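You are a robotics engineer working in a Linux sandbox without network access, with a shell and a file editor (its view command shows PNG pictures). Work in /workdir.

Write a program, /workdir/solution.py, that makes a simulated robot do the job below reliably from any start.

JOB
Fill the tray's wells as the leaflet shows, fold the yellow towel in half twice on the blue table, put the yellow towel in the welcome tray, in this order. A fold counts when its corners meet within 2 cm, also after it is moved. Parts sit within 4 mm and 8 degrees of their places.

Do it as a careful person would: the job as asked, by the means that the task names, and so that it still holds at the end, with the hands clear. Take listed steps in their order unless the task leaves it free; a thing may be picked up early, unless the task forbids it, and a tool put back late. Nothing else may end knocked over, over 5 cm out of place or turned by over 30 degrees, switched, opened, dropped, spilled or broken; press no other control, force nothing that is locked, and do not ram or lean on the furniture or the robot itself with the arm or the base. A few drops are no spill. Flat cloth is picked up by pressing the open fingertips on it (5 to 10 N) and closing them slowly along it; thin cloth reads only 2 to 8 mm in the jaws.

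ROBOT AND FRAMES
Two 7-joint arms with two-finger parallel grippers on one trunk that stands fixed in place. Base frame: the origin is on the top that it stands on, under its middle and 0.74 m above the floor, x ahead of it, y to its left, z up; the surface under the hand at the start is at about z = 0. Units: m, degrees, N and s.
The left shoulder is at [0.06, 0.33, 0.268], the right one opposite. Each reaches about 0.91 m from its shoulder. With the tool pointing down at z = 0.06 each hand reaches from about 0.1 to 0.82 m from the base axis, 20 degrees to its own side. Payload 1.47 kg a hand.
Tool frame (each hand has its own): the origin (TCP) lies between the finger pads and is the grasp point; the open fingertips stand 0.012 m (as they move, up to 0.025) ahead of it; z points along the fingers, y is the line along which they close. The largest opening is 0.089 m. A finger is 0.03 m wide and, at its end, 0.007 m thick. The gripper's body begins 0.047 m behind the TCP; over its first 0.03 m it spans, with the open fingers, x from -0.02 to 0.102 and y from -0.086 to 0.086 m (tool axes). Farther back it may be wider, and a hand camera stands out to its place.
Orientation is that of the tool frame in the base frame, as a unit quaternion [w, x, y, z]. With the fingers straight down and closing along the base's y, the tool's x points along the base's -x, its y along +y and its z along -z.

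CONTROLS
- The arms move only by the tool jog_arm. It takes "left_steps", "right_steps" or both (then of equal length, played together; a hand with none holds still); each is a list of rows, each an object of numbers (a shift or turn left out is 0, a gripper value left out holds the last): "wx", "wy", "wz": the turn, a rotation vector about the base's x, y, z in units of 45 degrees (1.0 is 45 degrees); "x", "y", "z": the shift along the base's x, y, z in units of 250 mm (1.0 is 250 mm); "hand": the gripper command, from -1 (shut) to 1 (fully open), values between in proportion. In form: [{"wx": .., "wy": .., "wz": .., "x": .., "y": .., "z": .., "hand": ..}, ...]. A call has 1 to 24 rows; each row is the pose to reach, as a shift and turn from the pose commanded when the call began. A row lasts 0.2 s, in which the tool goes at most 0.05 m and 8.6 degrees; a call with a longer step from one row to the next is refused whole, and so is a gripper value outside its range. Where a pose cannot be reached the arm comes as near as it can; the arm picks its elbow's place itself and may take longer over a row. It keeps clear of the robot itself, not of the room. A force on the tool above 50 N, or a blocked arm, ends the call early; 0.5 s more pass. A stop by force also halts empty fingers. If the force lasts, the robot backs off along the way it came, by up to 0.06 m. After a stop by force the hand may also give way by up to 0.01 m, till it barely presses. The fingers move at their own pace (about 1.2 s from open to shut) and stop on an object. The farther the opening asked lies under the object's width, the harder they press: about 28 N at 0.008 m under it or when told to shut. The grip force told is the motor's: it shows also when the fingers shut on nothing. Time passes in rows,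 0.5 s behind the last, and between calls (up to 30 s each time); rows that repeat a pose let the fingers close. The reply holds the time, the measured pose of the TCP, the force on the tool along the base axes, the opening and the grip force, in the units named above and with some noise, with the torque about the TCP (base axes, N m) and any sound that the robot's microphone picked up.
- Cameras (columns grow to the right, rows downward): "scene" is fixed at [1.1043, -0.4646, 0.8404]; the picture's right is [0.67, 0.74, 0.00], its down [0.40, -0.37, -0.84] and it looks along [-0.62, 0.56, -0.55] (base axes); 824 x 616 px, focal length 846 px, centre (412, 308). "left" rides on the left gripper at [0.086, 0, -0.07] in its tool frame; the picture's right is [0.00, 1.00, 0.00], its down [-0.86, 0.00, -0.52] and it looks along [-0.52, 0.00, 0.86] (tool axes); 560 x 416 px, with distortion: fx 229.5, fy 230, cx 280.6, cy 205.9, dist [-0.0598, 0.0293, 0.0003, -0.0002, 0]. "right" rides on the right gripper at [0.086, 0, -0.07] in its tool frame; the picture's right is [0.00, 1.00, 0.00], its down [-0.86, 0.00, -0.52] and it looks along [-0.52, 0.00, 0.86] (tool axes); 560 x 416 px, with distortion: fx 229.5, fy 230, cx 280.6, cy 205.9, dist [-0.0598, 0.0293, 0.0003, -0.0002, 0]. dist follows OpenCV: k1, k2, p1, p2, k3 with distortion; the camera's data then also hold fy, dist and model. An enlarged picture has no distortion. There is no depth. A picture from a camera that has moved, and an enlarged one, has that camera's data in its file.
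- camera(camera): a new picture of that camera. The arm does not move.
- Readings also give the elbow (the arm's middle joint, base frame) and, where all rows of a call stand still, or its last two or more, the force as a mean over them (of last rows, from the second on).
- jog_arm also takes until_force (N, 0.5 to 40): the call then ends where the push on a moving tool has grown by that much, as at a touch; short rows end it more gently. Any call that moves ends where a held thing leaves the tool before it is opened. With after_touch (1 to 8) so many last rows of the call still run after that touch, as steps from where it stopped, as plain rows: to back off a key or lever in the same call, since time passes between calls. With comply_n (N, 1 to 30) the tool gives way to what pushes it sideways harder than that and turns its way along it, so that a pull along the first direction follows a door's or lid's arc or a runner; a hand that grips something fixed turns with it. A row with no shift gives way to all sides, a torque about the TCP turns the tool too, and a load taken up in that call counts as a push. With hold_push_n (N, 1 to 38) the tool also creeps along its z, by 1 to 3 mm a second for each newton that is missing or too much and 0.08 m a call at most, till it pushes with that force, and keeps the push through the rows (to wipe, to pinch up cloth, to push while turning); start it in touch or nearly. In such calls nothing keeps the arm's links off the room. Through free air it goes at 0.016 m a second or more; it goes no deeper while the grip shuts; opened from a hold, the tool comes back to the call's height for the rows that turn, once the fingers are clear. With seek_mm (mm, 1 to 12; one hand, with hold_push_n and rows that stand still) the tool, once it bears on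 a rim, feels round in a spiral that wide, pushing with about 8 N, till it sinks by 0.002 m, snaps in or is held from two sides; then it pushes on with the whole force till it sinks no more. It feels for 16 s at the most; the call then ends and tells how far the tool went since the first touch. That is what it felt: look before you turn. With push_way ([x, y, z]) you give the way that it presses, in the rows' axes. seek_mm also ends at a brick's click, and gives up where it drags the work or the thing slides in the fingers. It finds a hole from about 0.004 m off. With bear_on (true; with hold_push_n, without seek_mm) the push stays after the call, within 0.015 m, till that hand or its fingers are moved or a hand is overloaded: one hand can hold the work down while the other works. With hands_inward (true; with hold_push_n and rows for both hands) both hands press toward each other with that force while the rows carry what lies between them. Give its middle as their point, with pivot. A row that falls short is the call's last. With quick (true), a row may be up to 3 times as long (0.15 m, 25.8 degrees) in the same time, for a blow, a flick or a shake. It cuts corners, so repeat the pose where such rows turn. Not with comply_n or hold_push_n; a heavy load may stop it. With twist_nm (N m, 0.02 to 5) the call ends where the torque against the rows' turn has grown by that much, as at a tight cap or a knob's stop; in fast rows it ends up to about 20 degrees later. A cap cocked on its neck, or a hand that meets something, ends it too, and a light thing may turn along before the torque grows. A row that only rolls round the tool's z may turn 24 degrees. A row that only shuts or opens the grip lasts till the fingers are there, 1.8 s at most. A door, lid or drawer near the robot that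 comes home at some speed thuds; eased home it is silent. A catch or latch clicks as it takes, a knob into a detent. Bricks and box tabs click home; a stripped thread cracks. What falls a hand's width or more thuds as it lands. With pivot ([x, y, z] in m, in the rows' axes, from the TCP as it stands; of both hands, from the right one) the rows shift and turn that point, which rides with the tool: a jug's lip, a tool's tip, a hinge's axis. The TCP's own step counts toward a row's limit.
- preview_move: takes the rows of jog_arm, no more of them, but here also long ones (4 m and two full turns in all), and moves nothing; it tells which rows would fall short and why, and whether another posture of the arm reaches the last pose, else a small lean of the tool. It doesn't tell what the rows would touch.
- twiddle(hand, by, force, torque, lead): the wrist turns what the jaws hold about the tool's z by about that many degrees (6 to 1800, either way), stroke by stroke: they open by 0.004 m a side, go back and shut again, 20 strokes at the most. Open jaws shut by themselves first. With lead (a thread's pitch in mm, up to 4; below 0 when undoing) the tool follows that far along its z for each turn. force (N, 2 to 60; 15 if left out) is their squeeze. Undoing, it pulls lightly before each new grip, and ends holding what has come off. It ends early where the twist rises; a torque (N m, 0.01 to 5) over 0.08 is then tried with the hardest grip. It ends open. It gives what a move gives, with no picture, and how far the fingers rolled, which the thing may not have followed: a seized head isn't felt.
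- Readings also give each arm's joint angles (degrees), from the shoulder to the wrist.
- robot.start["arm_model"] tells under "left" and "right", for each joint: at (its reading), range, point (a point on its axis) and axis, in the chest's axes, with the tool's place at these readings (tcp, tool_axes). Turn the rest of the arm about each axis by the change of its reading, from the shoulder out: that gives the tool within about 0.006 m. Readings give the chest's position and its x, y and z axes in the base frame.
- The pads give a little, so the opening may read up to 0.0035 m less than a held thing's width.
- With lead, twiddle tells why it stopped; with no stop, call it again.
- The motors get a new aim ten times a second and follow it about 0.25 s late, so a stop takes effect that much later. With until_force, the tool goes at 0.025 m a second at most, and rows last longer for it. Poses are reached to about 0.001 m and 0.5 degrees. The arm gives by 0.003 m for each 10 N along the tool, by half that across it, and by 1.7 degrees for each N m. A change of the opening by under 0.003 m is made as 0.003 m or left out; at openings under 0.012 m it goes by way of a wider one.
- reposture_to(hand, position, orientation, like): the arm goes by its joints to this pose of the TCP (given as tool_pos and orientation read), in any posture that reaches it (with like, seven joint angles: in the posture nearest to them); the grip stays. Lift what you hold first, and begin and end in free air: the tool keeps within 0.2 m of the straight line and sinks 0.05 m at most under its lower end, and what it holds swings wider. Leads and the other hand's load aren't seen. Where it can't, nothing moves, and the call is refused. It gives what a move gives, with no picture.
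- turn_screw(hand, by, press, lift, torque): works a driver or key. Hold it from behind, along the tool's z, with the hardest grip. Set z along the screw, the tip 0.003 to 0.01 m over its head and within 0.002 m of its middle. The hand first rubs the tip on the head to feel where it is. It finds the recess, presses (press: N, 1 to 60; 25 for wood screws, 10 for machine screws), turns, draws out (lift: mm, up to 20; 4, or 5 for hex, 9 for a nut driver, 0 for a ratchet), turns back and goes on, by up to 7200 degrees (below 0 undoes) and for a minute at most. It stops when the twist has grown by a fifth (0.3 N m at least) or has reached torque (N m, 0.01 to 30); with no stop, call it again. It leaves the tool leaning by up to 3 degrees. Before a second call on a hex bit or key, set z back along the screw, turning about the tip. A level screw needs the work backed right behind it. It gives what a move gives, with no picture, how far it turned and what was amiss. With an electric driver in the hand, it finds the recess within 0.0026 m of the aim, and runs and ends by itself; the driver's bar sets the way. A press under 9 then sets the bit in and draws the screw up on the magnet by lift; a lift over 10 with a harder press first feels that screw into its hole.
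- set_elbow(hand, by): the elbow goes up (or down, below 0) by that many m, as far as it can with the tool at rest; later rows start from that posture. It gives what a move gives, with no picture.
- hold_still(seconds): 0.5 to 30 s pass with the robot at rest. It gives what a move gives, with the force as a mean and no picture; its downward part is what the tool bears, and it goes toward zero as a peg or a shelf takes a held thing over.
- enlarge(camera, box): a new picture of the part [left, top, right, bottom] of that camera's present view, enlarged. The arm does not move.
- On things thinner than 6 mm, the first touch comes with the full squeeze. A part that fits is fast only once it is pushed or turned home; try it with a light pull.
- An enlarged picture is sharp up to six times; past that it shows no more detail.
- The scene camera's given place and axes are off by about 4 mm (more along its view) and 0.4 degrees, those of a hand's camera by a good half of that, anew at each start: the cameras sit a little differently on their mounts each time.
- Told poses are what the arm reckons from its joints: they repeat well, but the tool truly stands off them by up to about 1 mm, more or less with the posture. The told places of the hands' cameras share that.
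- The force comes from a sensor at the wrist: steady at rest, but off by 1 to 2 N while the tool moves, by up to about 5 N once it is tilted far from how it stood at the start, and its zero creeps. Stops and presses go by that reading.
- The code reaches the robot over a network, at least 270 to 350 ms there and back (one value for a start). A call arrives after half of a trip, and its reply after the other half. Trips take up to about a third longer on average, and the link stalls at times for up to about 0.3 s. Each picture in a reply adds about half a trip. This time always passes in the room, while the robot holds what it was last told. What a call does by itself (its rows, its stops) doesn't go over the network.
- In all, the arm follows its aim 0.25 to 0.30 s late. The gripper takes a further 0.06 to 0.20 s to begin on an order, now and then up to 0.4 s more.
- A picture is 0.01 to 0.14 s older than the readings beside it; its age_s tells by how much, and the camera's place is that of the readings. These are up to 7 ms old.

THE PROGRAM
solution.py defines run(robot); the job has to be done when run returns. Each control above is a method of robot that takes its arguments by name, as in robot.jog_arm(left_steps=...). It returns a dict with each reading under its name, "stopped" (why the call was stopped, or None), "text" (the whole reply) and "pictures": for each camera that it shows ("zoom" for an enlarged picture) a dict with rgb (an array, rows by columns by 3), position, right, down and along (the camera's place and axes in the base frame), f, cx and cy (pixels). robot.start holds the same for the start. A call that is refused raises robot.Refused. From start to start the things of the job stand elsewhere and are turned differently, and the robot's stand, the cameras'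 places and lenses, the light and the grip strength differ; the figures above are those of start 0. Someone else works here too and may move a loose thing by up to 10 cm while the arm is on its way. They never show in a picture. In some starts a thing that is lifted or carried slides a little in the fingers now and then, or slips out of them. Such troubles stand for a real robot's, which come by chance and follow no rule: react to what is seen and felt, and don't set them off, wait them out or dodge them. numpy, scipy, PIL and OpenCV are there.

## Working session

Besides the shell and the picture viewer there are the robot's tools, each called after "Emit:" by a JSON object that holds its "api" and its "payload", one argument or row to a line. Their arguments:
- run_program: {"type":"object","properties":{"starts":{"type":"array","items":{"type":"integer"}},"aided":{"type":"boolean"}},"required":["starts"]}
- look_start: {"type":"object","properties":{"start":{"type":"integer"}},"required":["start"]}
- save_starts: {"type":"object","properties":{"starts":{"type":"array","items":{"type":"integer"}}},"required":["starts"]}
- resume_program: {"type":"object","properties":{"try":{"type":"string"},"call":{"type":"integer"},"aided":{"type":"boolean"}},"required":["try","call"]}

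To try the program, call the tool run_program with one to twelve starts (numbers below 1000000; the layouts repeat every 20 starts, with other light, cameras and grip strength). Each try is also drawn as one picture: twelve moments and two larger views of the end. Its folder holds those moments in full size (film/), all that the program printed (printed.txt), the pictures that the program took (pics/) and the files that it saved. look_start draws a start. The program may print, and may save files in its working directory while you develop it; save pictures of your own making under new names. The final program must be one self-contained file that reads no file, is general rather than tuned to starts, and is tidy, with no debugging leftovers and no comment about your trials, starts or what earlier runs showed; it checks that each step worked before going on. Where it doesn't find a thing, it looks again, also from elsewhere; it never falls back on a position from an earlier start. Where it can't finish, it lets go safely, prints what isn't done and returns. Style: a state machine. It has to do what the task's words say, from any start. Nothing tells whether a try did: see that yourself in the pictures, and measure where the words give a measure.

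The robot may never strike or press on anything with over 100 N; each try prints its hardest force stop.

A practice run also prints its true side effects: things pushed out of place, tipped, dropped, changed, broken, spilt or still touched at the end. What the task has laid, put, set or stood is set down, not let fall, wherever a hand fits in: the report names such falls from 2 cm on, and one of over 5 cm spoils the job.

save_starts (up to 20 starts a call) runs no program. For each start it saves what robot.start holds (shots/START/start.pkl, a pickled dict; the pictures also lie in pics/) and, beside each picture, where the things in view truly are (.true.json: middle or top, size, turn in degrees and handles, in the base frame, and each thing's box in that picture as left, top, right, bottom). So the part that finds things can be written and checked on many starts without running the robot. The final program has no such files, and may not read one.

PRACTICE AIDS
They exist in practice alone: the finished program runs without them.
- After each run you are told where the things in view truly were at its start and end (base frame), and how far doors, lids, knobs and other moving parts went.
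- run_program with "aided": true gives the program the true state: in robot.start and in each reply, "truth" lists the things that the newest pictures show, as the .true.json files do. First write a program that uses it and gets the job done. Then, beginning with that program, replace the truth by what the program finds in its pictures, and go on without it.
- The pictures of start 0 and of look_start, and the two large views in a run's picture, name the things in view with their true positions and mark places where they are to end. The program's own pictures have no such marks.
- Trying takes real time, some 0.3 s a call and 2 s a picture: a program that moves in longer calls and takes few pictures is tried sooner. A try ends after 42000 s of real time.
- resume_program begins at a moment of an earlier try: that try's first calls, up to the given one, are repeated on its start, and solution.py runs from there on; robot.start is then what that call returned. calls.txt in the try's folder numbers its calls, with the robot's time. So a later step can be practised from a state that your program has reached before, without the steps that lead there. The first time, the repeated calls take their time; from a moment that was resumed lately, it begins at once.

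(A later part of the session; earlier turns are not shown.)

View /workdir/view/a.jpg

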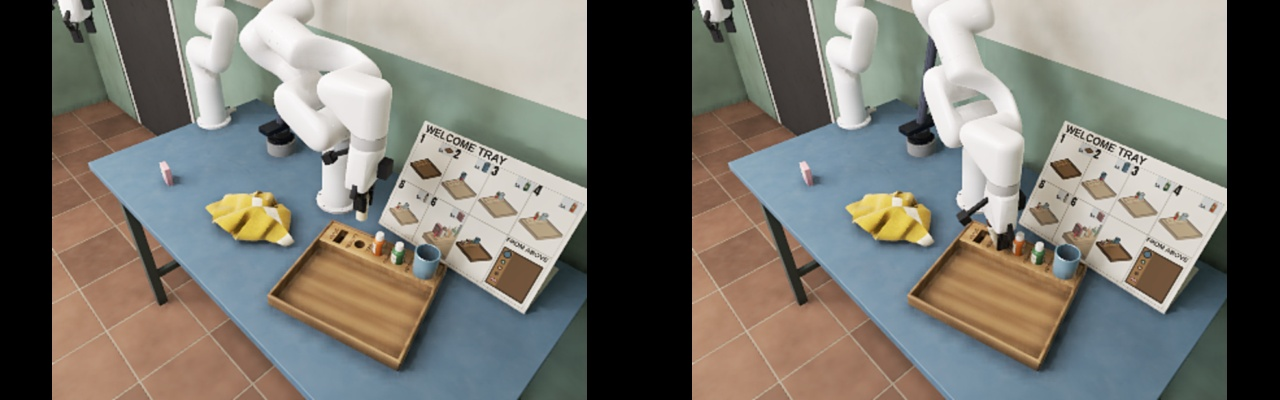

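```bash
cd /workdir/dev; ls; wc -l p*.py; cat p1_motion.py
```

```text
__pycache__
bak
balls0.pkl
balls1.pkl
build.py
corners.pkl
dat.py
dbg.py
final.py
go.py
kin.py
lg
lib0.py
lying.pkl
mm.py
mock.py
mont.py
mounts.pkl
mounts2.pkl
o0.txt
o1.txt
o_05.txt
o_1015.txt
o_1520.txt
o_510.txt
p1_motion.py
p2_view.py
p3_things.py
p3b_fit.py
p3c_find.py
p4_plan.py
p5_outline.py
p6_parts.py
p7_towel.py
prevq.pkl
probes.pkl
queue.txt
seated.pkl
t1.py
t10.py
t11.py
t12.py
t13.py
t14.py
t15.py
t16.py
t17.py
t18.py
t19.py
t2.py
t20.py
t21.py
t22.py
t23.py
t24.py
t25.py
t26.py
t27.py
t28.py
t29.py
t3.py
t30.py
t31.py
t32.py
t33.py
t34.py
t35.py
t36.py
t37.py
t38.py
t39.py
t4.py
t40.py
t41.py
t42.py
t43.py
t44.py
t45.py
t46.py
t47.py
t48.py
t49.py
t5.py
t50.py
t51.py
t52.py
t53.py
t54.py
t55.py
t56.py
t57.py
t58.py
t59.py
t6.py
t60.py
t61.py
t62.py
t63.py
t64.py
t65.py
t66.py
t67.py
t68.py
t69.py
t7.py
t70.py
t71.py
t72.py
t73.py
t8.py
t9.py
tl.py
variant.txt
x1.py
x10.py
x11.py
x12.py
x13.py
x14.py
x15.py
x16.py
x17.py
x18.py
x19.py
x2.py
x20.py
x21.py
x22.py
x23.py
x24.py
x25.py
x26.py
x27.py
x28.py
x29.py
x3.py
x30.py
x4.py
x5.py
x6.py
x7.py
x8.py
x9.py
   488 p1_motion.py
   144 p2_view.py
    95 p3_things.py
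   154 p3b_fit.py
   202 p3c_find.py
   150 p4_plan.py
   271 p5_outline.py
   534 p6_parts.py
   685 p7_towel.py
  2723 total
import contextlib
import copy
import enum
import itertools
from collections import Counter, namedtuple

import cv2
import numpy as np
from scipy import ndimage
from scipy.optimize import least_squares
from scipy.spatial import ConvexHull
from scipy.spatial.transform import Rotation

# ----------------------------------------------------------------------------
# Geometry
# ----------------------------------------------------------------------------

HANDS = ("left", "right")
OTHER = {"left": "right", "right": "left"}
SIDE = {"left": 1.0, "right": -1.0}
SHOULDER = {"left": np.array([0.06, 0.33]), "right": np.array([0.06, -0.33])}
FULL_OPENING = 0.089
TABLE_FRONT = 0.52           # roughly; it is measured where it matters
ELBOW_MIN_X = -0.03          # farther back, the elbow would meet the wall
AMPLE = 0.008                # the margin of a posture that is sure to work
UP = np.array([0.0, 0.0, 1.0])

Pose = namedtuple("Pose", "p R")


class Setback(Exception):
    """A step did not work; the state machine looks again and retries."""


class OutOfReach(Setback):
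    """An arm cannot make a move."""


def wrap(angle, period=360.0):
    return (angle + period / 2) % period - period / 2


def heading(v):
    return float(np.degrees(np.arctan2(v[1], v[0])))


def direction(angle):
    return np.array([np.cos(np.radians(angle)), np.sin(np.radians(angle))])


def unit(v):
    return np.asarray(v, float) / max(np.linalg.norm(v), 1e-12)


def at(xy, z):
    return np.array([xy[0], xy[1], z], float)


def turn(vector):
    """Rotation matrix of a rotation vector in degrees."""
    return Rotation.from_rotvec(vector, degrees=True).as_matrix()


def turn_between(R0, R1):
    """Rotation vector (degrees) that takes orientation R0 to R1."""
    return Rotation.from_matrix(R1 @ R0.T).as_rotvec(degrees=True)


def orientation_of(quaternion):
    w, x, y, z = quaternion
    return Rotation.from_quat([x, y, z, w]).as_matrix()


def downward(yaw, pitch=0.0, roll=0.0):
    """Fingers down, the camera side (tool x) toward yaw; pitch swings the tips to that side."""
    c, s = direction(yaw)
    level = np.array([[c, s, 0.0], [s, -c, 0.0], [0.0, 0.0, -1.0]])
    return level @ turn([0.0, pitch, 0.0]) @ turn([roll, 0.0, 0.0])


PARKED = {"left": Pose(np.array([0.43, 0.58, 0.32]), downward(0.0)),
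          "right": Pose(np.array([0.33, -0.62, 0.32]), downward(-45.0))}


def compose(a, b):
    return Pose(a.p + a.R @ b.p, a.R @ b.R)


def inverse(a):
    return Pose(-a.R.T @ a.p, a.R.T)


def placed(pose, points):
    return pose.p + np.asarray(points) @ pose.R.T


def standing(p, yaw):
    return Pose(np.asarray(p, float), turn([0.0, 0.0, yaw]))


def raised(pose, by):
    return Pose(pose.p + by * UP, pose.R)


def azimuth(hand, p):
    return heading(np.asarray(p)[:2] - SHOULDER[hand])


def tip_reach(opening):
    """How far the fingertips stand ahead of the TCP at this opening."""
    sine = -0.151 + opening / 0.11
    return 0.025 - 0.055 * (0.9885 - np.sqrt(1 - sine ** 2))


def rows_between(a, b, step, swing=7.5):
    angle = np.linalg.norm(turn_between(a.R, b.R))
    return max(1, int(np.ceil(max(np.linalg.norm(b.p - a.p) / step, angle / swing))))


def line(a, b, step=0.04, rows=None):
    """Poses along the straight way from a to b, without a."""
    rows = rows or rows_between(a, b, step)
    spin = turn_between(a.R, b.R)
    return [Pose(a.p + (b.p - a.p) * k / rows, turn(spin * k / rows) @ a.R) for k in range(1, rows + 1)]


def polyline(poses, step=0.04):
    return [pose for a, b in zip(poses, poses[1:]) for pose in line(a, b, step)]


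def arc(hand, a, b, wide=False):
    """A way from a to b round the shoulder that never winds the wrist past its stop.

    It keeps back from the table's front, unless it is to go wide round the arm's base.
    """
    def polar(pose):
        lean = Rotation.align_vectors([pose.R[:, 2]], [-UP])[0]
        angle = azimuth(hand, pose.p)
        wrist = wrap(heading(lean.inv().apply(pose.R[:, 0])) - angle)
        radius = np.linalg.norm(pose.p[:2] - SHOULDER[hand])
        return np.array([angle, radius, pose.p[2], wrist, *lean.as_rotvec(degrees=True)])

    first, last = polar(a), polar(b)
    swing = abs(last[0] - first[0])

    def pose_at(u):
        c = first + (last - first) * u
        radius = c[1] + max(0.0, (0.42 if wide else 0.33) - c[1]) * min(1.0, 4 * u, 4 * (1 - u)) * (swing > 25.0 or wide)
        if not wide:
            front = max(0.41, a.p[0] - swing * u / 200.0, b.p[0] - swing * (1 - u) / 200.0)
            radius = min(radius, (front - SHOULDER[hand][0]) / max(direction(c[0])[0], 0.1))
        return Pose(at(SHOULDER[hand] + radius * direction(c[0]), c[2]), turn(c[4:]) @ downward(c[0] + c[3]))

    fine = [pose_at(u) for u in np.linspace(0, 1, 41)]
    effort = [max(np.linalg.norm(n.p - m.p) / 0.045, np.linalg.norm(turn_between(m.R, n.R)) / 7.5, 1e-6)
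              for m, n in zip(fine, fine[1:])]
    total = np.concatenate([[0.0], np.cumsum(effort)])
    marks = np.linspace(0, total[-1], int(np.ceil(total[-1])) + 1)[1:]
    return [pose_at(u) for u in np.interp(marks, total, np.linspace(0, 1, 41))]


def staging(hand, pose):
    """A free pose on the way to or from this one, where the arm can change its posture."""
    angle = azimuth(hand, pose.p)
    free = SIDE[hand] * np.clip(SIDE[hand] * angle, -25.0, 45.0)
    return Pose(at(SHOULDER[hand] + 0.44 * direction(free), max(pose.p[2], 0.26)), turn([0.0, 0.0, free - angle]) @ pose.R)


def way_in(hand, path):
    free = staging(hand, path[0])
    return [free] + arc(hand, free, path[0]) + path[1:]


# ----------------------------------------------------------------------------
# Arms
# ----------------------------------------------------------------------------

# Balls (x, y, z, radius; tool frame) that cover the gripper's body, its camera and the wrist.
HAND_BALLS = np.array([[0.0, 0.0, -0.085, 0.04], [0.0, 0.0, -0.14, 0.047], [0.0, 0.0, -0.2, 0.048],
                       [0.0, 0.0, -0.255, 0.052], [0.078, 0.0, -0.072, 0.026], [-0.038, 0.0, -0.11, 0.028],
                       [0.0, 0.052, -0.062, 0.024], [0.0, -0.052, -0.062, 0.024]])
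FINGER_BALLS = np.array([[0.0, 0.038, -0.013, 0.03], [0.0, -0.038, -0.013, 0.03]])
# The cylinders round the arms' bases that the robot keeps its hands out of.
GUARDS = np.array([[*SHOULDER[hand], 0.078, 0.32] for hand in HANDS])


def pillar_gaps(points, pillars):
    """Distances of points from upright cylinders (x, y, radius, top) that stand on the table."""
    across = np.linalg.norm(points[..., None, :2] - pillars[:, :2], axis=-1) - pillars[:, 2]
    above = points[..., None, 2] - pillars[:, 3]
    return np.where(above > 0, np.hypot(np.maximum(across, 0.0), above), across).min(-1)


def furniture_gaps(points):
    """Distances of points from the table, the walls, the arms' bases, the camera post and the leaflet."""
    x, y, z = np.moveaxis(points, -1, 0)
    feet = np.array([[0.02, 0.0, 0.043, 0.1], [*SHOULDER["left"], 0.052, 0.32], [*SHOULDER["right"], 0.052, 0.32],
                     [*SHOULDER["left"], 0.066, 0.012], [*SHOULDER["right"], 0.066, 0.012]])
    post = np.hypot(x - 0.018 + 0.16 * z, y) - 0.017
    leaflet = np.maximum(0.834 * (x - 0.047) + 0.551 * z, 0.39 - y)
    table = np.maximum(z, x - TABLE_FRONT)
    return np.min([table, x + 0.17, 1.04 - y, pillar_gaps(points, feet), post, leaflet], 0)


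class ArmModel:
    """Foresees an arm's joints along a path, for many postures at once."""

    def __init__(self, hand, model, chest):
        self.hand = hand
        self.zero = np.array(model["at"])
        self.limits = np.array(model["range"])
        self.points = np.array(model["point"]) + chest
        self.axes = np.array([unit(axis) for axis in model["axis"]])
        self.tcp = np.array(model["tcp"]) + chest
        self.tool = Rotation.from_matrix(np.array(model["tool_axes"]).T).as_matrix()
        self.cross = np.array([np.cross(np.eye(3), axis) for axis in self.axes])
        self.neighbour = None    # the balls that cover the other arm

    def forward(self, q):
        """Joint points, joint axes, TCP and tool orientation for postures q (n by 7)."""
        angles = np.radians(q - self.zero)[:, :, None, None]
        spins = np.eye(3) + np.sin(angles) * self.cross + (1 - np.cos(angles)) * (self.cross @ self.cross)
        R, shift = np.tile(np.eye(3), (len(q), 1, 1)), np.zeros((len(q), 3))
        points, axes = [], []
        for j in range(7):
            points.append(R @ self.points[j] + shift)
            axes.append(R @ self.axes[j])
            R = R @ spins[:, j]
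            shift = points[-1] - R @ self.points[j]
        return np.stack(points, 1), np.stack(axes, 1), R @ self.tcp + shift, R @ self.tool

    def solve(self, q, pose, rounds=2, keep_first=False):
        """Least joint motion from q toward the pose, as the arm itself moves; also the miss."""
        q = q.copy()
        for done in range(rounds + 1):
            points, axes, tcp, R = self.forward(q)
            error = np.hstack([pose.p - tcp, Rotation.from_matrix(pose.R @ R.transpose(0, 2, 1)).as_rotvec()])
            if done == rounds:
                return q, np.linalg.norm(error * [1, 1, 1, 0.1, 0.1, 0.1], axis=1)
            Jt = np.concatenate([np.cross(axes, tcp[:, None] - points), axes], 2)
            if keep_first:
                Jt[:, 0] = 0.0
            gram = Jt.transpose(0, 2, 1) @ Jt + 1e-6 * np.eye(6)
            step = np.degrees(Jt @ np.linalg.solve(gram, error[..., None]))[..., 0]
            q += step / np.maximum(1.0, np.abs(step).max(1, keepdims=True) / 25.0)

    def balls(self, q):
        """Centres and radii of balls that cover the hand, the forearm and the upper arm, and the elbow."""
        points, axes, tcp, R = self.forward(q)
        shoulder, elbow, wrist = points[:, None, 1], points[:, None, 3], points[:, None, 5]
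        hand = np.vstack([FINGER_BALLS, HAND_BALLS])
        centres = [tcp[:, None] + hand[:, :3] @ R.transpose(0, 2, 1),
                   wrist + SIDE[self.hand] * np.arange(0.0, 0.31, 0.06)[:, None] * axes[:, None, 4],
                   elbow + np.linspace(0.0, 0.8, 5)[:, None] * (shoulder - elbow),
                   shoulder + np.array([[-0.07], [0.07]]) * axes[:, None, 1]]
        return np.hstack(centres), np.concatenate([hand[:, 3], [0.058] * 6, [0.08] * 5, [0.05] * 2]), points

    def margin(self, q):
        """Room (m) left to the furniture, the other arm and the joint stops; below 0 there is none."""
        centres, radii, points = self.balls(q)
        elbow, hand, lower = points[:, 3], slice(0, 10), slice(2, 16)
        room = 2 * (furniture_gaps(centres[:, lower]) - radii[lower]).min(1) - 0.012
        others, other_radii = self.neighbour
        apart = (np.linalg.norm(centres[:, :, None] - others, axis=3) - radii[:, None] - other_radii).min((1, 2))
        guard = np.minimum((pillar_gaps(centres[:, hand], GUARDS) - radii[hand]).min(1), apart - 0.025)
        wall = np.minimum(elbow[:, 0] - ELBOW_MIN_X, points[:, 2, 0] - ELBOW_MIN_X + 0.04)
        post = np.hypot(elbow[:, 0] - 0.02 + 0.16 * elbow[:, 2], elbow[:, 1]) - 0.085
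        stops = np.minimum(q - self.limits[:, 0], self.limits[:, 1] - q).min(1)
        stretch = q[:, 3] - 32.0
        height = elbow[:, 2] - np.where(elbow[:, 1] > 0.4, 0.38, 0.28)
        return np.min([room, AMPLE + 0.4 * guard, wall, post, height, (stops - 1.5) * 0.004, stretch * 0.002], 0)

    def postures(self, pose):
        """Elbow-up postures that reach the pose, with the elbow swung to various sides."""
        sign = -SIDE[self.hand]
        toward = azimuth(self.hand, pose.p - 0.25 * pose.R[:, 2])
        swings = np.arange(-105.0, 106.0, 15.0)
        q = np.zeros((len(swings), 7))
        q[:] = [0.0, -15.0, 0.0, 115.0, 0.0, 70.0, -sign * wrap(heading(pose.R[:, 1]) + 90.0 - toward)]
        q[:, 0], q[:, 2] = sign * (toward + swings), -sign * swings * 0.8
        q, miss = self.solve(q, pose, rounds=14, keep_first=True)
        q[:, 6] = wrap(q[:, 6])
        return q[(miss < 0.001) & (self.margin(q) > 0) & (np.abs(q[:, 4]) < 120) & (q[:, 5] > 5)]

    def trace(self, q, path):
        """The postures at the end of a jogged path and the least margin on the way."""
        margin = np.full(len(q), 1.0)
        for pose in path:
            q, miss = self.solve(q, pose)
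            margin = np.minimum(margin, np.where(miss < 0.004, self.margin(q), -1.0))
        return q, margin

    def good_postures(self, path, near, spare=0.0):
        """The postures at path[0] from which the rest can be jogged, the safest first."""
        q = self.postures(path[0])
        if not len(q):
            return q
        margin = np.minimum(self.margin(q), self.trace(q, path[1:])[1])
        merit = np.minimum(margin, 0.04) - 5e-5 * np.abs(q - near).sum(1) - 1e-4 * np.abs(q[:, 4])
        return q[[k for k in np.argsort(-merit) if margin[k] > spare]]

    def halfway(self, q0, q1):
        """The posture half way between two, with the tool brought up to their height."""
        _, _, (a, middle, b), turns = self.forward(np.linspace(q0, q1, 3))
        return self.solve((q0 + q1)[None] / 2, Pose(at(middle, max(middle[2], (a[2] + b[2]) / 2)), turns[1]), rounds=6)[0][0]

    def joint_route(self, q0, q1):
        """Postures to pass on a joint move from q0 to q1 that stays high and off the wall, or None."""
        allowed = min(0.0, self.margin(q0[None])[0]) - 0.004
        ends = self.forward(np.array([q0, q1]))[2]
        floor = max(min(0.19, ends[0, 2] - 0.005), ends[:, 2].min() - 0.06)
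        toward = np.mean([azimuth(self.hand, p) for p in ends])
        stretched = np.array([-SIDE[self.hand] * toward, 5.0, 0.0, 85.0, 0.0, 90.0, (q0[6] + q1[6]) / 2])

        def leg(a, b, splits):
            q = np.linspace(a, b, 17)
            tcp = self.forward(q)[2]
            if (self.margin(q).min() >= allowed and tcp[:, 2].min() >= max(floor, tcp[[0, -1], 2].min() - 0.035)
                    and np.linalg.norm(tcp - np.linspace(tcp[0], tcp[-1], 17), axis=1).max() <= 0.15):
                return [b]
            return via(a, self.halfway(a, b), b, splits - 1) if splits else None

        def via(a, middle, b, splits):
            first = leg(a, middle, splits)
            second = first and leg(middle, b, splits)
            return second and first + second

        return leg(q0, q1, 1) or via(q0, stretched, q1, 1) or via(q0, stretched, q1, 2)


class Body:
    """The robot's controls, in base-frame poses and openings."""

    def __init__(self, robot):
        self.robot = robot
        self.state = robot.start
        chest = np.array(robot.start["chest position"])
        self.arms = {hand: ArmModel(hand, robot.start["arm_model"][hand], chest) for hand in HANDS}
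        self.side_by_side = False    # while the hands move together, only the other arm's shoulder is in the way

    def is_parked(self, hand):
        return np.linalg.norm(self.pose(hand).p - PARKED[hand].p) < 0.02

    def arm(self, hand, alone=False):
        """The hand's arm model, with the other arm where it is now. Of an arm that will move, only the shoulder counts."""
        centres, radii, _ = self.arms[OTHER[hand]].balls(self.joints(OTHER[hand])[None])
        will_move = self.side_by_side or (alone and not self.is_parked(OTHER[hand]))
        some = slice(-2, None) if will_move else slice(None)
        self.arms[hand].neighbour = centres[0, some], radii[some]
        return self.arms[hand]

    def call(self, control, **arguments):
        try:
            reply = getattr(self.robot, control)(**arguments)
        except self.robot.Refused as refusal:
            raise OutOfReach(f"{control} was refused: {refusal}") from None
        if "left_tool_pos" in reply:
            self.state = reply
        return reply

    def pose(self, hand):
        return Pose(np.array(self.state[hand + "_tool_pos"]), orientation_of(self.state[hand + "_orientation"]))

    def joints(self, hand):
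        return np.array(self.state[hand + "_joint angles"])

    def opening(self, hand):
        return self.state[hand + "_opening"]

    def grip_force(self, hand):
        return self.state[hand + "_grasp_force"]

    def force(self, hand):
        return np.array(self.state[hand + "_ft_force"])

    def rows(self, hand, path, opening=None, here=None):
        here, rows, spin = here or self.pose(hand), [], np.zeros(3)
        for pose in path:
            short = turn_between(here.R, pose.R)
            spin = min((short, short - 360.0 * unit(short)), key=lambda way: np.linalg.norm(way - spin))
            values = np.concatenate([(pose.p - here.p) / 0.25, spin / 45.0])
            rows.append(dict(zip(("x", "y", "z", "wx", "wy", "wz"), values.tolist())))
            if opening is not None:
                rows[-1]["hand"] = self.grip_value(opening)
        return rows

    @staticmethod
    def grip_value(opening):
        return float(np.clip(2 * opening / FULL_OPENING - 1, -1, 1))

    def jog(self, paths, opening=None, step=0.048, **options):
        """Plays the hands' paths together, in rows no longer than `step`. True if an until_force touch ended them."""
        fine = {hand: [self.pose(hand)] for hand in paths}
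        for k in range(max(map(len, paths.values()))):
            aims = {hand: path[min(k, len(path) - 1)] for hand, path in paths.items()}
            rows = max(rows_between(fine[hand][-1], pose, step, 8.0) for hand, pose in aims.items())
            for hand, pose in aims.items():
                fine[hand] += line(fine[hand][-1], pose, rows=rows)
        for first in range(1, max(map(len, fine.values())), 24):
            parts = {hand: path[first:first + 24] for hand, path in fine.items()}
            steps = {hand + "_steps": self.rows(hand, part, opening, fine[hand][first - 1]) for hand, part in parts.items()}
            stopped = self.call("jog_arm", **steps, **options)["stopped"]
            if stopped and "until_force" in options and "as was asked" in stopped:
                return True
            if stopped:
                raise Setback(stopped.split(";")[0])
            for hand, part in parts.items():
                if np.linalg.norm(self.pose(hand).p - part[-1].p) > 0.012:
                    raise OutOfReach(f"the {hand} hand fell short of its aim")
        return False

    def move(self, targets, opening=None, step=0.04, **options):
        """Straight moves of one or both hands that end together."""
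        return self.jog({hand: [pose] for hand, pose in targets.items()}, opening, step, **options)

    def shifted(self, hand, shift):
        here = self.pose(hand)
        return Pose(here.p + shift, here.R)

    def grip(self, hands, opening):
        self.call("jog_arm", **{hand + "_steps": [{"hand": self.grip_value(opening)}] for hand in hands})

    def can_do(self, hand, path, spare=AMPLE):
        """Whether the arm can come in to path[0] and jog the rest in one posture, once the other is out of the way."""
        return len(self.arm(hand, alone=True).good_postures(way_in(hand, path), self.joints(hand), spare)) > 0

    def can_jog(self, hand, path, ask=True):
        """Whether the arm can jog this path from its present posture."""
        arm, q = self.arm(hand), self.joints(hand)[None]
        if arm.trace(q, path)[1][0] < min(0.0, arm.margin(q)[0] - 0.003):
            return False
        if not ask or self.side_by_side:
            return True
        some = [path[k] for k in np.unique(np.linspace(0, len(path) - 1, 24).round().astype(int))]
        reply = self.call("preview_move", **{hand + "_steps": self.rows(hand, some)})
        return "fall short" not in reply["text"]

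    def route(self, hand, plan):
        """A path to plan[0] that leaves the arm fit for the rest of the plan; it may change its posture first."""
        for wide in (False, True):
            path = arc(hand, self.pose(hand), plan[0], wide)
            if self.can_jog(hand, path + plan):
                return path
        way, tried = way_in(hand, plan), []
        for goal in self.arm(hand).good_postures(way, self.joints(hand)):
            if len(tried) < 4 and all(np.abs(goal - other).max() > 25.0 for other in tried):
                tried.append(goal)
                if self.reposture(hand, goal) and self.can_jog(hand, way):
                    return way[:len(way) - len(plan) + 1]
        raise OutOfReach(f"the {hand} arm has no safe way there")

    def travel(self, plans, opening=None):
        """Takes each hand through free air to plan[0], in a posture fit for the rest of its plan."""
        self.jog({hand: self.route(hand, plan) for hand, plan in plans.items()}, opening)

    def come_clear(self, hand):
        """Jogs toward a free place, as far as the present posture allows."""
        here = self.pose(hand)
        free = staging(hand, here)
        if np.linalg.norm(here.p - free.p) < 0.1 and here.p[2] > 0.2:
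            return
        above = Pose(at(here.p, free.p[2]), here.R)
        ways = [arc(hand, here, free), line(here, above) + arc(hand, above, free)]
        parts = [way[:n] for way in ways for n in range(1, len(way) + 1) if self.can_jog(hand, way[:n], ask=False)]
        if parts:
            self.jog({hand: max(parts, key=lambda part: 3 * part[-1].p[2] - np.linalg.norm(part[-1].p - free.p))})

    def reposture(self, hand, goal):
        """Goes by the joints to this posture, from a free place. True if it got there."""
        self.come_clear(hand)
        arm = self.arm(hand)
        route, splits = arm.joint_route(self.joints(hand), goal), 3
        if route is None:
            return False
        while route:
            _, _, (p,), (R,) = arm.forward(route[0][None])
            x, y, z, w = Rotation.from_matrix(R).as_quat().tolist()
            try:
                reply = self.call("reposture_to", hand=hand, position=p.tolist(), orientation=[w, x, y, z], like=route[0].tolist())
            except OutOfReach:
                if not splits:
                    return False
                route, splits = [(self.joints(hand) + route[0]) / 2] + route, splits - 1
                continue
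            if reply["stopped"]:
                raise Setback(reply["stopped"].split(";")[0])
            route.pop(0)
        return True
```

```bash
cd /workdir/dev; cat p6_parts.py
```

```text
from p5_outline import *
#<
# ----------------------------------------------------------------------------
# What is known of the table
# ----------------------------------------------------------------------------

SURE = 0.42                  # the merit from which a part counts as found
STILL_THERE = 0.3            # the same for a part that is where it was last seen


class State(enum.Enum):
    SURVEY = "survey"
    CHOOSE = "choose_part"
    SEARCH = "search_part"
    TAKE = "take_part"
    SEAT = "seat_part"
    SET_DOWN = "set_part_down"
    CHECK_WELLS = "check_wells"
    VIEW_TOWEL = "view_towel"
    SPREAD = "spread_towel"
    DRAW_OUT = "draw_towel_out"
    LIFT_OUT = "lift_towel_out"
    FIRST_FOLD = "make_first_fold"
    CHECK_STRIP = "check_strip"
    SECOND_FOLD = "make_second_fold"
    CHECK_PACKET = "check_packet"
    SLIDE = "slide_packet"
    STOW = "stow_packet"
    CHECK_STOWED = "check_stowed"
    RECOVER = "recover"
    DONE = "done"


class GiveUp(Exception):
    """The job cannot be finished."""


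def lookout(y, x=0.43, z=0.32, yaw=0.0, pitch=-15.0):
    return Pose(np.array([x, y, z]), downward(yaw, pitch))


def spots_around(middle, size, cell):
    return Grid(middle, size, cell).points(0.0).reshape(-1, 3)


def levelled(pose):
    return standing(at(pose.p, 0.0), heading(pose.R[:, 0]))


def apart(a, b):
    return float(np.linalg.norm(a.p[:2] - b.p[:2]))


def aligned(part, pose, old):
    """The pose, turned about the part's own axis to the look-alike that is nearest to an old pose."""
    turns = pose.R @ turn(np.outer(np.arange(0.0, 360.0, 1.0 if part.is_round else part.step), UP))
    return Pose(pose.p, turns[np.einsum("kij,ij->k", turns, old.R).argmax()])


class Scene:
    """The hands' cameras, and where they last showed the tray, the parts and the heaped towel."""

    def __init__(self, body, start):
        self.body = body
        self.mounts, self.table_colours = {}, {}
        for hand in HANDS:
            view = View(start["pictures"][hand])
            tool = Pose(np.array(start[hand + "_tool_pos"]), orientation_of(start[hand + "_orientation"]))
            shift, support = find_mount(view, tool, start[hand + "_opening"])
            self.mounts[hand] = np.concatenate([shift * (support > 0.6), np.zeros(3)])
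            self.table_colours[hand] = view.table_colour
        self.tray = None
        self.places = {}         # the poses of the loose parts
        self.seated = []         # the parts in their wells
        self.heap = np.zeros((0, 4))
        self.stowed = False      # whether the towel was seen to lie folded in the tray

    def look(self, hand):
        picture = self.body.call("camera", camera=hand)["pictures"][hand]
        return View(picture, self.mounts[hand], self.table_colours[hand])

    def enlarged(self, hand, view, point):
        """A new, enlarged picture of what this view shows round a point."""
        half = np.array([96, 72])
        middle = np.clip(view.project(point), half, view.size - half).round().astype(int)
        picture = self.body.call("enlarge", camera=hand, box=[*(middle - half).tolist(), *(middle + half).tolist()])["pictures"]["zoom"]
        return View(picture, self.mounts[hand], view.table_colour)

    def park(self, hand):
        if not self.body.is_parked(hand):
            self.body.travel({hand: [PARKED[hand]]})

    def look_from(self, hand, pose):
        """A picture from this pose, with the other arm out of the way; None if the arm cannot get there."""
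        try:
            self.park(OTHER[hand])
            self.body.travel({hand: [pose]})
        except OutOfReach:
            return None
        return self.look(hand)

    def empty(self):
        return [part for part in PARTS if part not in self.seated]

    def in_wells(self):
        return [(part, seat(part, self.tray)) for part in self.seated]

    def pillars(self, but, heap=True):
        """Upright cylinders that cover the other parts and the towel."""
        things = [(part, pose) for part, pose in [*self.places.items(), *self.in_wells()] if part is not but]
        clear = np.full(len(self.heap), heap)
        for pose in self.places.values():
            clear &= np.linalg.norm(self.heap[:, :2] - pose.p[:2], axis=1) > 0.04
        return np.vstack([[[*SHOULDER["left"], 0.05, 0.3]], self.heap[clear], *(part.pillars(pose) for part, pose in things)])

    def find_near(self, part, views, pose, reach):
        """The part's pose within this reach of where it was, or None."""
        spots = spots_around(placed(pose, part.middle), (2 * reach,) * 2, 0.004 if reach < 0.03 else 0.008)
        found, merit = find_part(part, views, spots, fallen=not is_upright(pose))
        return aligned(part, found, pose) if merit > (STILL_THERE if reach < 0.03 else SURE) else None

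    def find_again(self, part, views):
        pose = self.places[part]
        return self.find_near(part, views, pose, 0.012) or self.find_near(part, views, pose, 0.125)

    def neighbours_moved(self, view, spot, but):
        """Looks anew at the loose parts round a spot. True if one of them is not where it was."""
        moved = False
        for part, pose in list(self.places.items()):
            if part is not but and apart(pose, spot) < 0.19 and is_upright(pose):
                found = self.find_again(part, [view])
                if found and apart(found, pose) > 0.012 and part_merit(part, [view], found) > 1.4 * SURE:
                    self.places[part], moved = found, True
        return moved

    def see_tray(self, view, held=()):
        """Finds the tray in this picture. True if it is there."""
        in_the_way = [*held, *self.in_wells()]
        tray = find_tray(view, self.empty(), in_the_way, self.tray)
        if tray is None and self.tray is not None and self.empty():
            tray = find_tray(view, self.empty(), in_the_way)
        if tray is not None:
            self.tray = levelled(tray)
        return tray is not None

    def seek_tray(self, held=lambda: ()):
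        """Looks for the tray from several places. True if it is found."""
        for pose in (PARKED["left"], lookout(0.45, 0.4), lookout(0.72, 0.38, yaw=30.0), lookout(0.6, 0.3, pitch=0.0),
                     lookout(0.58, 0.5, 0.42)):
            view = self.look_from("left", pose)
            if view and self.see_tray(view, held()):
                return True
        return False

    def views_of_wells(self):
        """Pictures from over the row of wells, taken one by one as they are asked for."""
        row = placed(self.tray, [WELL_ROW, 0.0, 0.0])
        square = heading(self.tray.R[:, 0])
        yaws = sorted((square, square + 180.0), key=lambda yaw: abs(wrap(yaw - azimuth("left", row))))
        for yaw in [yaws[0], yaws[0] + 50.0, yaws[1], yaws[0] - 50.0]:
            view = self.look_from("left", lookout(row[1], row[0], 0.23, yaw, 0.0))
            if view:
                yield view

    def inspect_wells(self, parts):
        """What each of these parts' wells shows, from up to three sides."""
        shown = dict.fromkeys(parts)
        for view in itertools.islice(self.views_of_wells(), 3):
            for part in parts:
                if shown[part] != "part":
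                    shown[part] = well_shows(part, view, self.tray) or shown[part]
            if all(what == "part" for what in shown.values()):
                break
        return shown


# ----------------------------------------------------------------------------
# States: filling the wells
# ----------------------------------------------------------------------------

PART_SPOTS = spots_around((0.24, 0.0), (0.54, 0.92), 0.008)
TABLE_SPOTS = spots_around((0.18, 0.25), (0.66, 1.44), 0.008)
SEARCH_PLACES = [("left", lookout(0.1)), ("right", lookout(-0.15)), ("left", lookout(0.36)), ("left", PARKED["left"]),
                 ("left", lookout(0.72, 0.38, yaw=30.0)), ("right", lookout(-0.36)),
                 ("left", lookout(0.08, 0.28, yaw=-30.0, pitch=-25.0)), ("right", lookout(-0.08, 0.28, yaw=30.0, pitch=-25.0))]


class PartStates:
    """The states that put the parts into their wells."""

    def __init__(self, body, scene):
        self.body, self.scene = body, scene
        self.carry = None        # the planned carry
        self.holding = False
        self.least_hang = 0.0    # how far the held part's foot was under the TCP when it was taken
        self.wanted = None       # the part to search for
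        self.lost_at = {}        # where each part was last seen or held
        self.second_views = {}   # an earlier picture of each fallen part
        self.failed = []         # (hand, tool pose) of holds that did not work
        self.tries = Counter()

    def survey(self):
        body, scene = self.body, self.scene
        body.travel({"left": [PARKED["left"]], "right": [lookout(-0.12)]}, FULL_OPENING)
        over_tray, views = scene.look("left"), [scene.look("right")]
        body.travel({"left": [lookout(0.22)], "right": [PARKED["right"]]})
        views.append(scene.look("left"))
        scene.heap = Outline(views).pillars()
        for part in scene.empty():
            pose, merit = find_part(part, views, PART_SPOTS)
            if merit > SURE:
                scene.places[part] = pose
        if not (scene.see_tray(over_tray) or scene.seek_tray()):
            raise GiveUp("the tray was not found")
        return State.CHOOSE

    def shunned(self, hand, tool):
        return any(hand == other and np.linalg.norm(tool.p - pose.p) < 0.02 and np.linalg.norm(turn_between(tool.R, pose.R)) < 25
                   for other, pose in self.failed)

    def plan(self, part, aside=False):
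        scene = self.scene
        for heap, spare in ((True, AMPLE), (True, 0.0), (False, 0.0)):
            carry = plan_carry(self.body, part, scene.places[part], scene.tray, scene.pillars(part, heap), self.shunned, spare, aside)
            if carry:
                return carry
        return None

    def choose_part(self):
        """Plans the next carry: the leaflet's next part, or a neighbour that is in its way."""
        scene = self.scene
        if not scene.empty():
            return State.CHECK_WELLS
        part = scene.empty()[0]
        self.tries[part] += 1
        if self.tries[part] > 40:
            raise GiveUp(f"the {part.name} could not be put into its well")
        unseen = [other for other in scene.empty() if other not in scene.places and not self.tries[other, "missed"]]
        if part not in scene.places or unseen:
            self.wanted = unseen[0] if unseen else part
            return State.SEARCH
        self.carry = self.plan(part)
        for other in sorted(scene.places, key=lambda other: apart(scene.places[other], scene.places[part]))[1:3]:
            if self.carry is None and apart(scene.places[other], scene.places[part]) < 0.14:
                self.carry = self.plan(other, aside=True)
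        if self.carry is None:
            self.failed = self.failed[len(self.failed) // 2 + 1:]
            return self.lose(part)
        return State.TAKE

    def lose(self, part):
        """Forgets where the part is."""
        if part in self.scene.places:
            self.lost_at[part] = self.scene.places.pop(part)
        self.second_views.pop(part, None)
        return State.CHOOSE

    def search_part(self):
        """Looks for a part, standing or fallen, from more and more places."""
        part, scene = self.wanted, self.scene
        near = self.lost_at.get(part, lookout(0.0))
        if apart(near, seat(part, scene.tray)) < 0.06 and scene.inspect_wells([part])[part] == "part":
            scene.seated.append(part)
            return State.CHOOSE
        places = sorted(SEARCH_PLACES, key=lambda place: apart(place[1], near))
        if part in self.lost_at:
            hand = "left" if near.p[1] > 0.0 else "right"
            places.insert(0, (hand, Pose(at(near.p, 0.28), downward(azimuth(hand, near.p), -5.0))))
        doubtful = []
        for hand, pose in places:
            view = scene.look_from(hand, pose)
            if view is None:
                continue
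            found, merit = find_part(part, [view], TABLE_SPOTS[np.linalg.norm(TABLE_SPOTS - at(pose.p, 0.0), axis=1) < 0.5], True)
            if merit > 1.4 * SURE and self.confirm(part, found, view):
                return State.CHOOSE
            if 0.5 * SURE < merit <= 1.4 * SURE:
                doubtful.append((merit, found, view))
        for _, found, view in sorted(doubtful, key=lambda entry: -entry[0])[:3]:
            if self.confirm(part, found, view):
                return State.CHOOSE
        self.tries[part, "missed"] += 1
        if self.tries[part, "missed"] > 2 and part is scene.empty()[0]:
            raise GiveUp(f"the {part.name} was not found")
        return State.CHOOSE

    def confirm(self, part, pose, first_view):
        """Takes a closer look at what may be the part. True if it is."""
        scene, middle = self.scene, placed(pose, part.middle)
        hand = "left" if middle[1] > 0.0 else "right"
        outward = azimuth(hand, middle)
        for yaw, ahead in ((outward + 40.0, 0.04), (outward - 40.0, 0.04), (outward, 0.13)):
            view = scene.look_from(hand, Pose(at(middle[:2] + ahead * direction(yaw), 0.2), downward(yaw, -10.0)))
            if view:
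                found, merit = find_part(part, [first_view, view], spots_around(middle, (0.1, 0.1), 0.006), True)
                if merit > SURE:
                    scene.places[part], self.second_views[part] = found, view
                return merit > SURE
        return False

    def come_over_part(self, tool):
        """Goes over the part, if possible in a posture that lasts for the whole carry."""
        carry = self.carry
        if carry.direct:
            try:
                return self.body.travel({carry.hand: carry_path(carry.hand, tool, compose(carry.goal, carry.hold))},
                                        open_for(carry.width))
            except OutOfReach:
                pass
        return self.body.travel({carry.hand: pick_path(tool)}, open_for(carry.width))

    def take_part(self):
        body, scene = self.body, self.scene
        part, hand, hold, width = self.carry[:4]
        planned = scene.places[part]
        scene.park(OTHER[hand])
        self.failed.append((hand, compose(planned, hold)))
        self.come_over_part(compose(planned, hold))
        view = scene.look(hand)
        pose = scene.find_again(part, [view] if is_upright(planned) else [view, self.second_views.get(part, view)])
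        if pose is None:
            return self.lose(part)
        scene.places[part] = pose
        tool = compose(pose, hold)
        crowded = scene.neighbours_moved(view, pose, part) and hand_room(tool, open_for(width), scene.pillars(part)) < 0.002
        if crowded or apart(pose, planned) > 0.015 or np.linalg.norm(turn_between(pose.R, planned.R)) > 20:
            self.failed.pop()
            return State.CHOOSE

        tool = raised(tool, max(0.0, 0.002 - tip_height(tool)))
        body.move({hand: raised(tool, CLEAR_HEIGHT - 0.015 - tip_height(tool))})
        if body.move({hand: tool}, until_force=6) and body.pose(hand).p[2] > tool.p[2] + 0.005:
            raise Setback(f"the fingers met something over the {part.name}")
        body.grip([hand], width - 0.006)
        if not -0.0047 < body.opening(hand) - width < 0.004:
            raise Setback(f"the jaws did not close on the {part.name}")
        self.holding = True
        self.failed.pop()
        self.carry = self.carry._replace(hold=compose(inverse(pose), body.pose(hand)))
        self.least_hang = self.carry.hold.p[2]
        self.lose(part)
        body.jog({hand: line(tool, raised(tool, 0.03), 0.0075) + line(raised(tool, 0.03), over(tool, 0.0), 0.025)})
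        self.check_grip()
        return State.SEAT if self.carry.into_well else State.SET_DOWN

    def still_holds(self):
        return self.holding and self.body.opening(self.carry.hand) > self.carry.width - 0.0052

    def check_grip(self):
        if not self.still_holds():
            raise Setback(f"the {self.carry.part.name} is no longer in the jaws")

    def held_pose(self):
        return compose(self.body.pose(self.carry.hand), inverse(self.carry.hold))

    def see_hold(self, felt=False):
        """A new picture from the carrying hand; it tells how the part now sits in the jaws."""
        part, hand = self.carry[:2]
        self.check_grip()
        view, tool = self.scene.look(hand), self.body.pose(hand)
        pose = part_in_hand(part, view, tool, self.carry.hold, felt)
        if pose is not None:
            self.carry = self.carry._replace(hold=compose(inverse(pose), tool))
        return view

    def highest_foot(self):
        """How high the held part's foot can be at most, since it can only have slid down."""
        return self.body.pose(self.carry.hand).p[2] - self.least_hang

    def lower_part(self, goal, above):
        """Lowers the held part from this height over a pose till it touches."""
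        hand, tool = self.carry.hand, compose(goal, self.carry.hold)
        try:
            self.body.move({hand: raised(tool, above)}, step=0.02)
            self.body.move({hand: raised(tool, -0.012)}, until_force=3)
        except OutOfReach:
            self.failed.append((hand, tool))
            raise
        self.check_grip()

    def let_go(self, spare):
        body, hand = self.body, self.carry.hand
        body.grip([hand], min(self.carry.width + spare, FULL_OPENING))
        self.holding = False
        tool = body.pose(hand)
        body.move({hand: over(tool, tip_height(tool))}, step=0.025)

    def other_well_goal(self):
        """A pose in the well for the part as it is held now, or None."""
        part, hand, hold, width = self.carry[:4]
        goals = well_goals(part, self.scene.tray, hold, width, self.scene.pillars(part))
        return next((goal for goal in goals if not self.shunned(hand, compose(goal, hold))
                     and self.body.can_do(hand, set_path(compose(goal, hold)))), None)

    def come_over_well(self):
        """Takes the held part over its well, wherever the tray now is. False if that cannot be done."""
        body, scene = self.body, self.scene
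        part, hand = self.carry[:2]
        planned_for, goal = scene.tray, self.carry.goal
        for _ in range(5):
            if goal is None or apart(scene.tray, planned_for) > 0.015:
                planned_for, goal = scene.tray, self.other_well_goal()
                if goal is None:
                    return False
            try:
                body.travel({hand: set_path(compose(goal, self.carry.hold))})
            except OutOfReach:
                self.failed.append((hand, compose(goal, self.carry.hold)))
                goal = None
                continue
            view = self.see_hold()
            if not (scene.see_tray(view, [(part, self.held_pose())]) or scene.seek_tray(lambda: [(part, self.held_pose())])):
                return False
            if apart(scene.tray, planned_for) <= 0.015 and apart(self.held_pose(), goal) < 0.04:
                self.carry = self.carry._replace(goal=compose(scene.tray, compose(inverse(planned_for), goal)))
                return True
        return False

    def aim_at_well(self, spin, felt):
        """Where the held part has to go, from one picture of both it and its well; None if the well is not seen there."""
        scene, part = self.scene, self.carry.part
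        view = self.see_hold(felt)
        in_the_way = [(part, self.held_pose()), *scene.in_wells()]
        tray, support = tray_by_wells(view, scene.tray, scene.empty()[:2], in_the_way, 0.003)
        if support < 0.45:
            return None
        scene.tray = levelled(tray)
        return compose(tray, spin)

    def seat_part(self):
        body, scene = self.body, self.scene
        part, hand = self.carry[:2]
        depth = WELL_TOP - TRAY_FLOOR
        if not self.come_over_well():
            return State.SET_DOWN
        goal, spin = self.carry.goal, compose(inverse(scene.tray), self.carry.goal)
        if hand_room(compose(goal, self.carry.hold), self.carry.width + 0.012, scene.pillars(part)) < -0.002:
            return State.SET_DOWN
        body.move({hand: raised(compose(goal, self.carry.hold), depth + 0.015)}, step=0.025)
        on_rim = False
        for attempt in range(4):
            aim = self.aim_at_well(spin, felt=on_rim)
            if aim is None and self.tries[part, "well"] < 2:
                self.tries[part, "well"] += 1
                body.move({hand: over(body.pose(hand), self.held_pose().p[2])})
                return State.SEAT
            goal = aim or goal
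            self.lower_part(goal, depth + 0.012)
            foot = self.held_pose().p[2]
            on_rim = -0.005 < self.highest_foot() - WELL_TOP < 0.02
            if on_rim:
                felt = raised(self.held_pose(), WELL_TOP - foot)
                self.carry = self.carry._replace(hold=compose(inverse(felt), body.pose(hand)))
                if attempt > 0:
                    body.call("jog_arm", **{hand + "_steps": [{"z": 0.0}] * 3}, hold_push_n=8, seek_mm=4, push_way=[0, 0, -1])
            elif TRAY_FLOOR + 0.004 < foot < WELL_TOP:
                body.move({hand: body.shifted(hand, (TRAY_FLOOR - foot - 0.004) * UP)}, until_force=7)
            foot = self.held_pose().p[2]
            if self.highest_foot() < WELL_TOP - 0.006 and foot < TRAY_FLOOR + 0.012:
                self.check_grip()
                self.let_go(0.012)
                scene.seated.append(part)
                if well_shows(part, scene.look(hand), scene.tray) != "part":
                    self.verify([part])
                return State.CHOOSE
            body.move({hand: body.shifted(hand, (WELL_TOP + 0.015 - foot) * UP)}, step=0.02)
        body.move({hand: over(body.pose(hand), self.held_pose().p[2])})
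        return State.SET_DOWN

    def verify(self, parts):
        """Parts that were felt to sink into their wells are searched for again if a well shows empty."""
        for part, shown in self.scene.inspect_wells(parts).items():
            if shown == "nothing":
                self.scene.seated.remove(part)
                self.lost_at[part] = seat(part, self.scene.tray)

    def set_part_down(self):
        """Sets the held part down on a free place of the table."""
        body, scene = self.body, self.scene
        part, hand = self.carry[:2]
        goal = None if self.carry.into_well else self.carry.goal
        for _ in range(3):
            if goal is None:
                goals = table_goals(part, self.carry.hold, hand, scene.pillars(part))
                goal = next((goal for goal in goals if body.can_do(hand, set_path(compose(goal, self.carry.hold)))), None)
                if goal is None:
                    raise Setback(f"there is no place to set down the {part.name}")
            body.travel({hand: set_path(compose(goal, self.carry.hold))})
            moved = scene.neighbours_moved(self.see_hold(), goal, part)
            if not moved or pillar_gaps(goal.p, scene.pillars(part)) > 0.06:
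                break
            goal = None
        else:
            raise Setback(f"the place for the {part.name} is not free")
        self.lower_part(goal, 0.025)
        if self.held_pose().p[2] > goal.p[2] + 0.02:
            raise Setback(f"the {part.name} met something over the table")
        scene.places[part] = levelled(self.held_pose()) if is_upright(goal) else goal
        self.let_go(SPARE_OPENING)
        return State.CHOOSE

    def check_wells(self):
        """Looks at all wells, before the towel is folded and once more when it is in the tray."""
        scene = self.scene
        if not (scene.stowed or scene.seek_tray()):
            raise GiveUp("the tray was not found again")
        self.verify(PARTS)
        if scene.empty():
            scene.stowed = False
            return State.CHOOSE
        return State.DONE if scene.stowed else State.VIEW_TOWEL

    def recover(self):
        """After a setback: a part that is still held is stood on the table; else the hand lets go and rises."""
        body = self.body
        body.call("hold_still", seconds=0.5)
        if self.carry is None:
            return State.CHOOSE if self.scene.tray else State.SURVEY
        part, hand = self.carry[:2]
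        if self.still_holds():
            self.tries[part, "stuck"] += 1
            if self.tries[part, "stuck"] <= 3:
                body.move({hand: over(body.pose(hand), min(self.held_pose().p[2], CLEAR_HEIGHT))})
                self.carry = self.carry._replace(into_well=True)
                return State.SET_DOWN
            body.move({hand: body.shifted(hand, -self.held_pose().p[2] * UP)}, until_force=3)
        if self.holding:
            self.lost_at[part] = self.held_pose()
        if self.holding or tip_height(body.pose(hand)) < CLEAR_HEIGHT - 0.02:
            body.grip([hand], open_for(self.carry.width))
            self.holding = False
            body.move({hand: over(body.pose(hand), min(tip_height(body.pose(hand)), CLEAR_HEIGHT - 0.02))})
            self.lose(part)
        return State.CHOOSE
```

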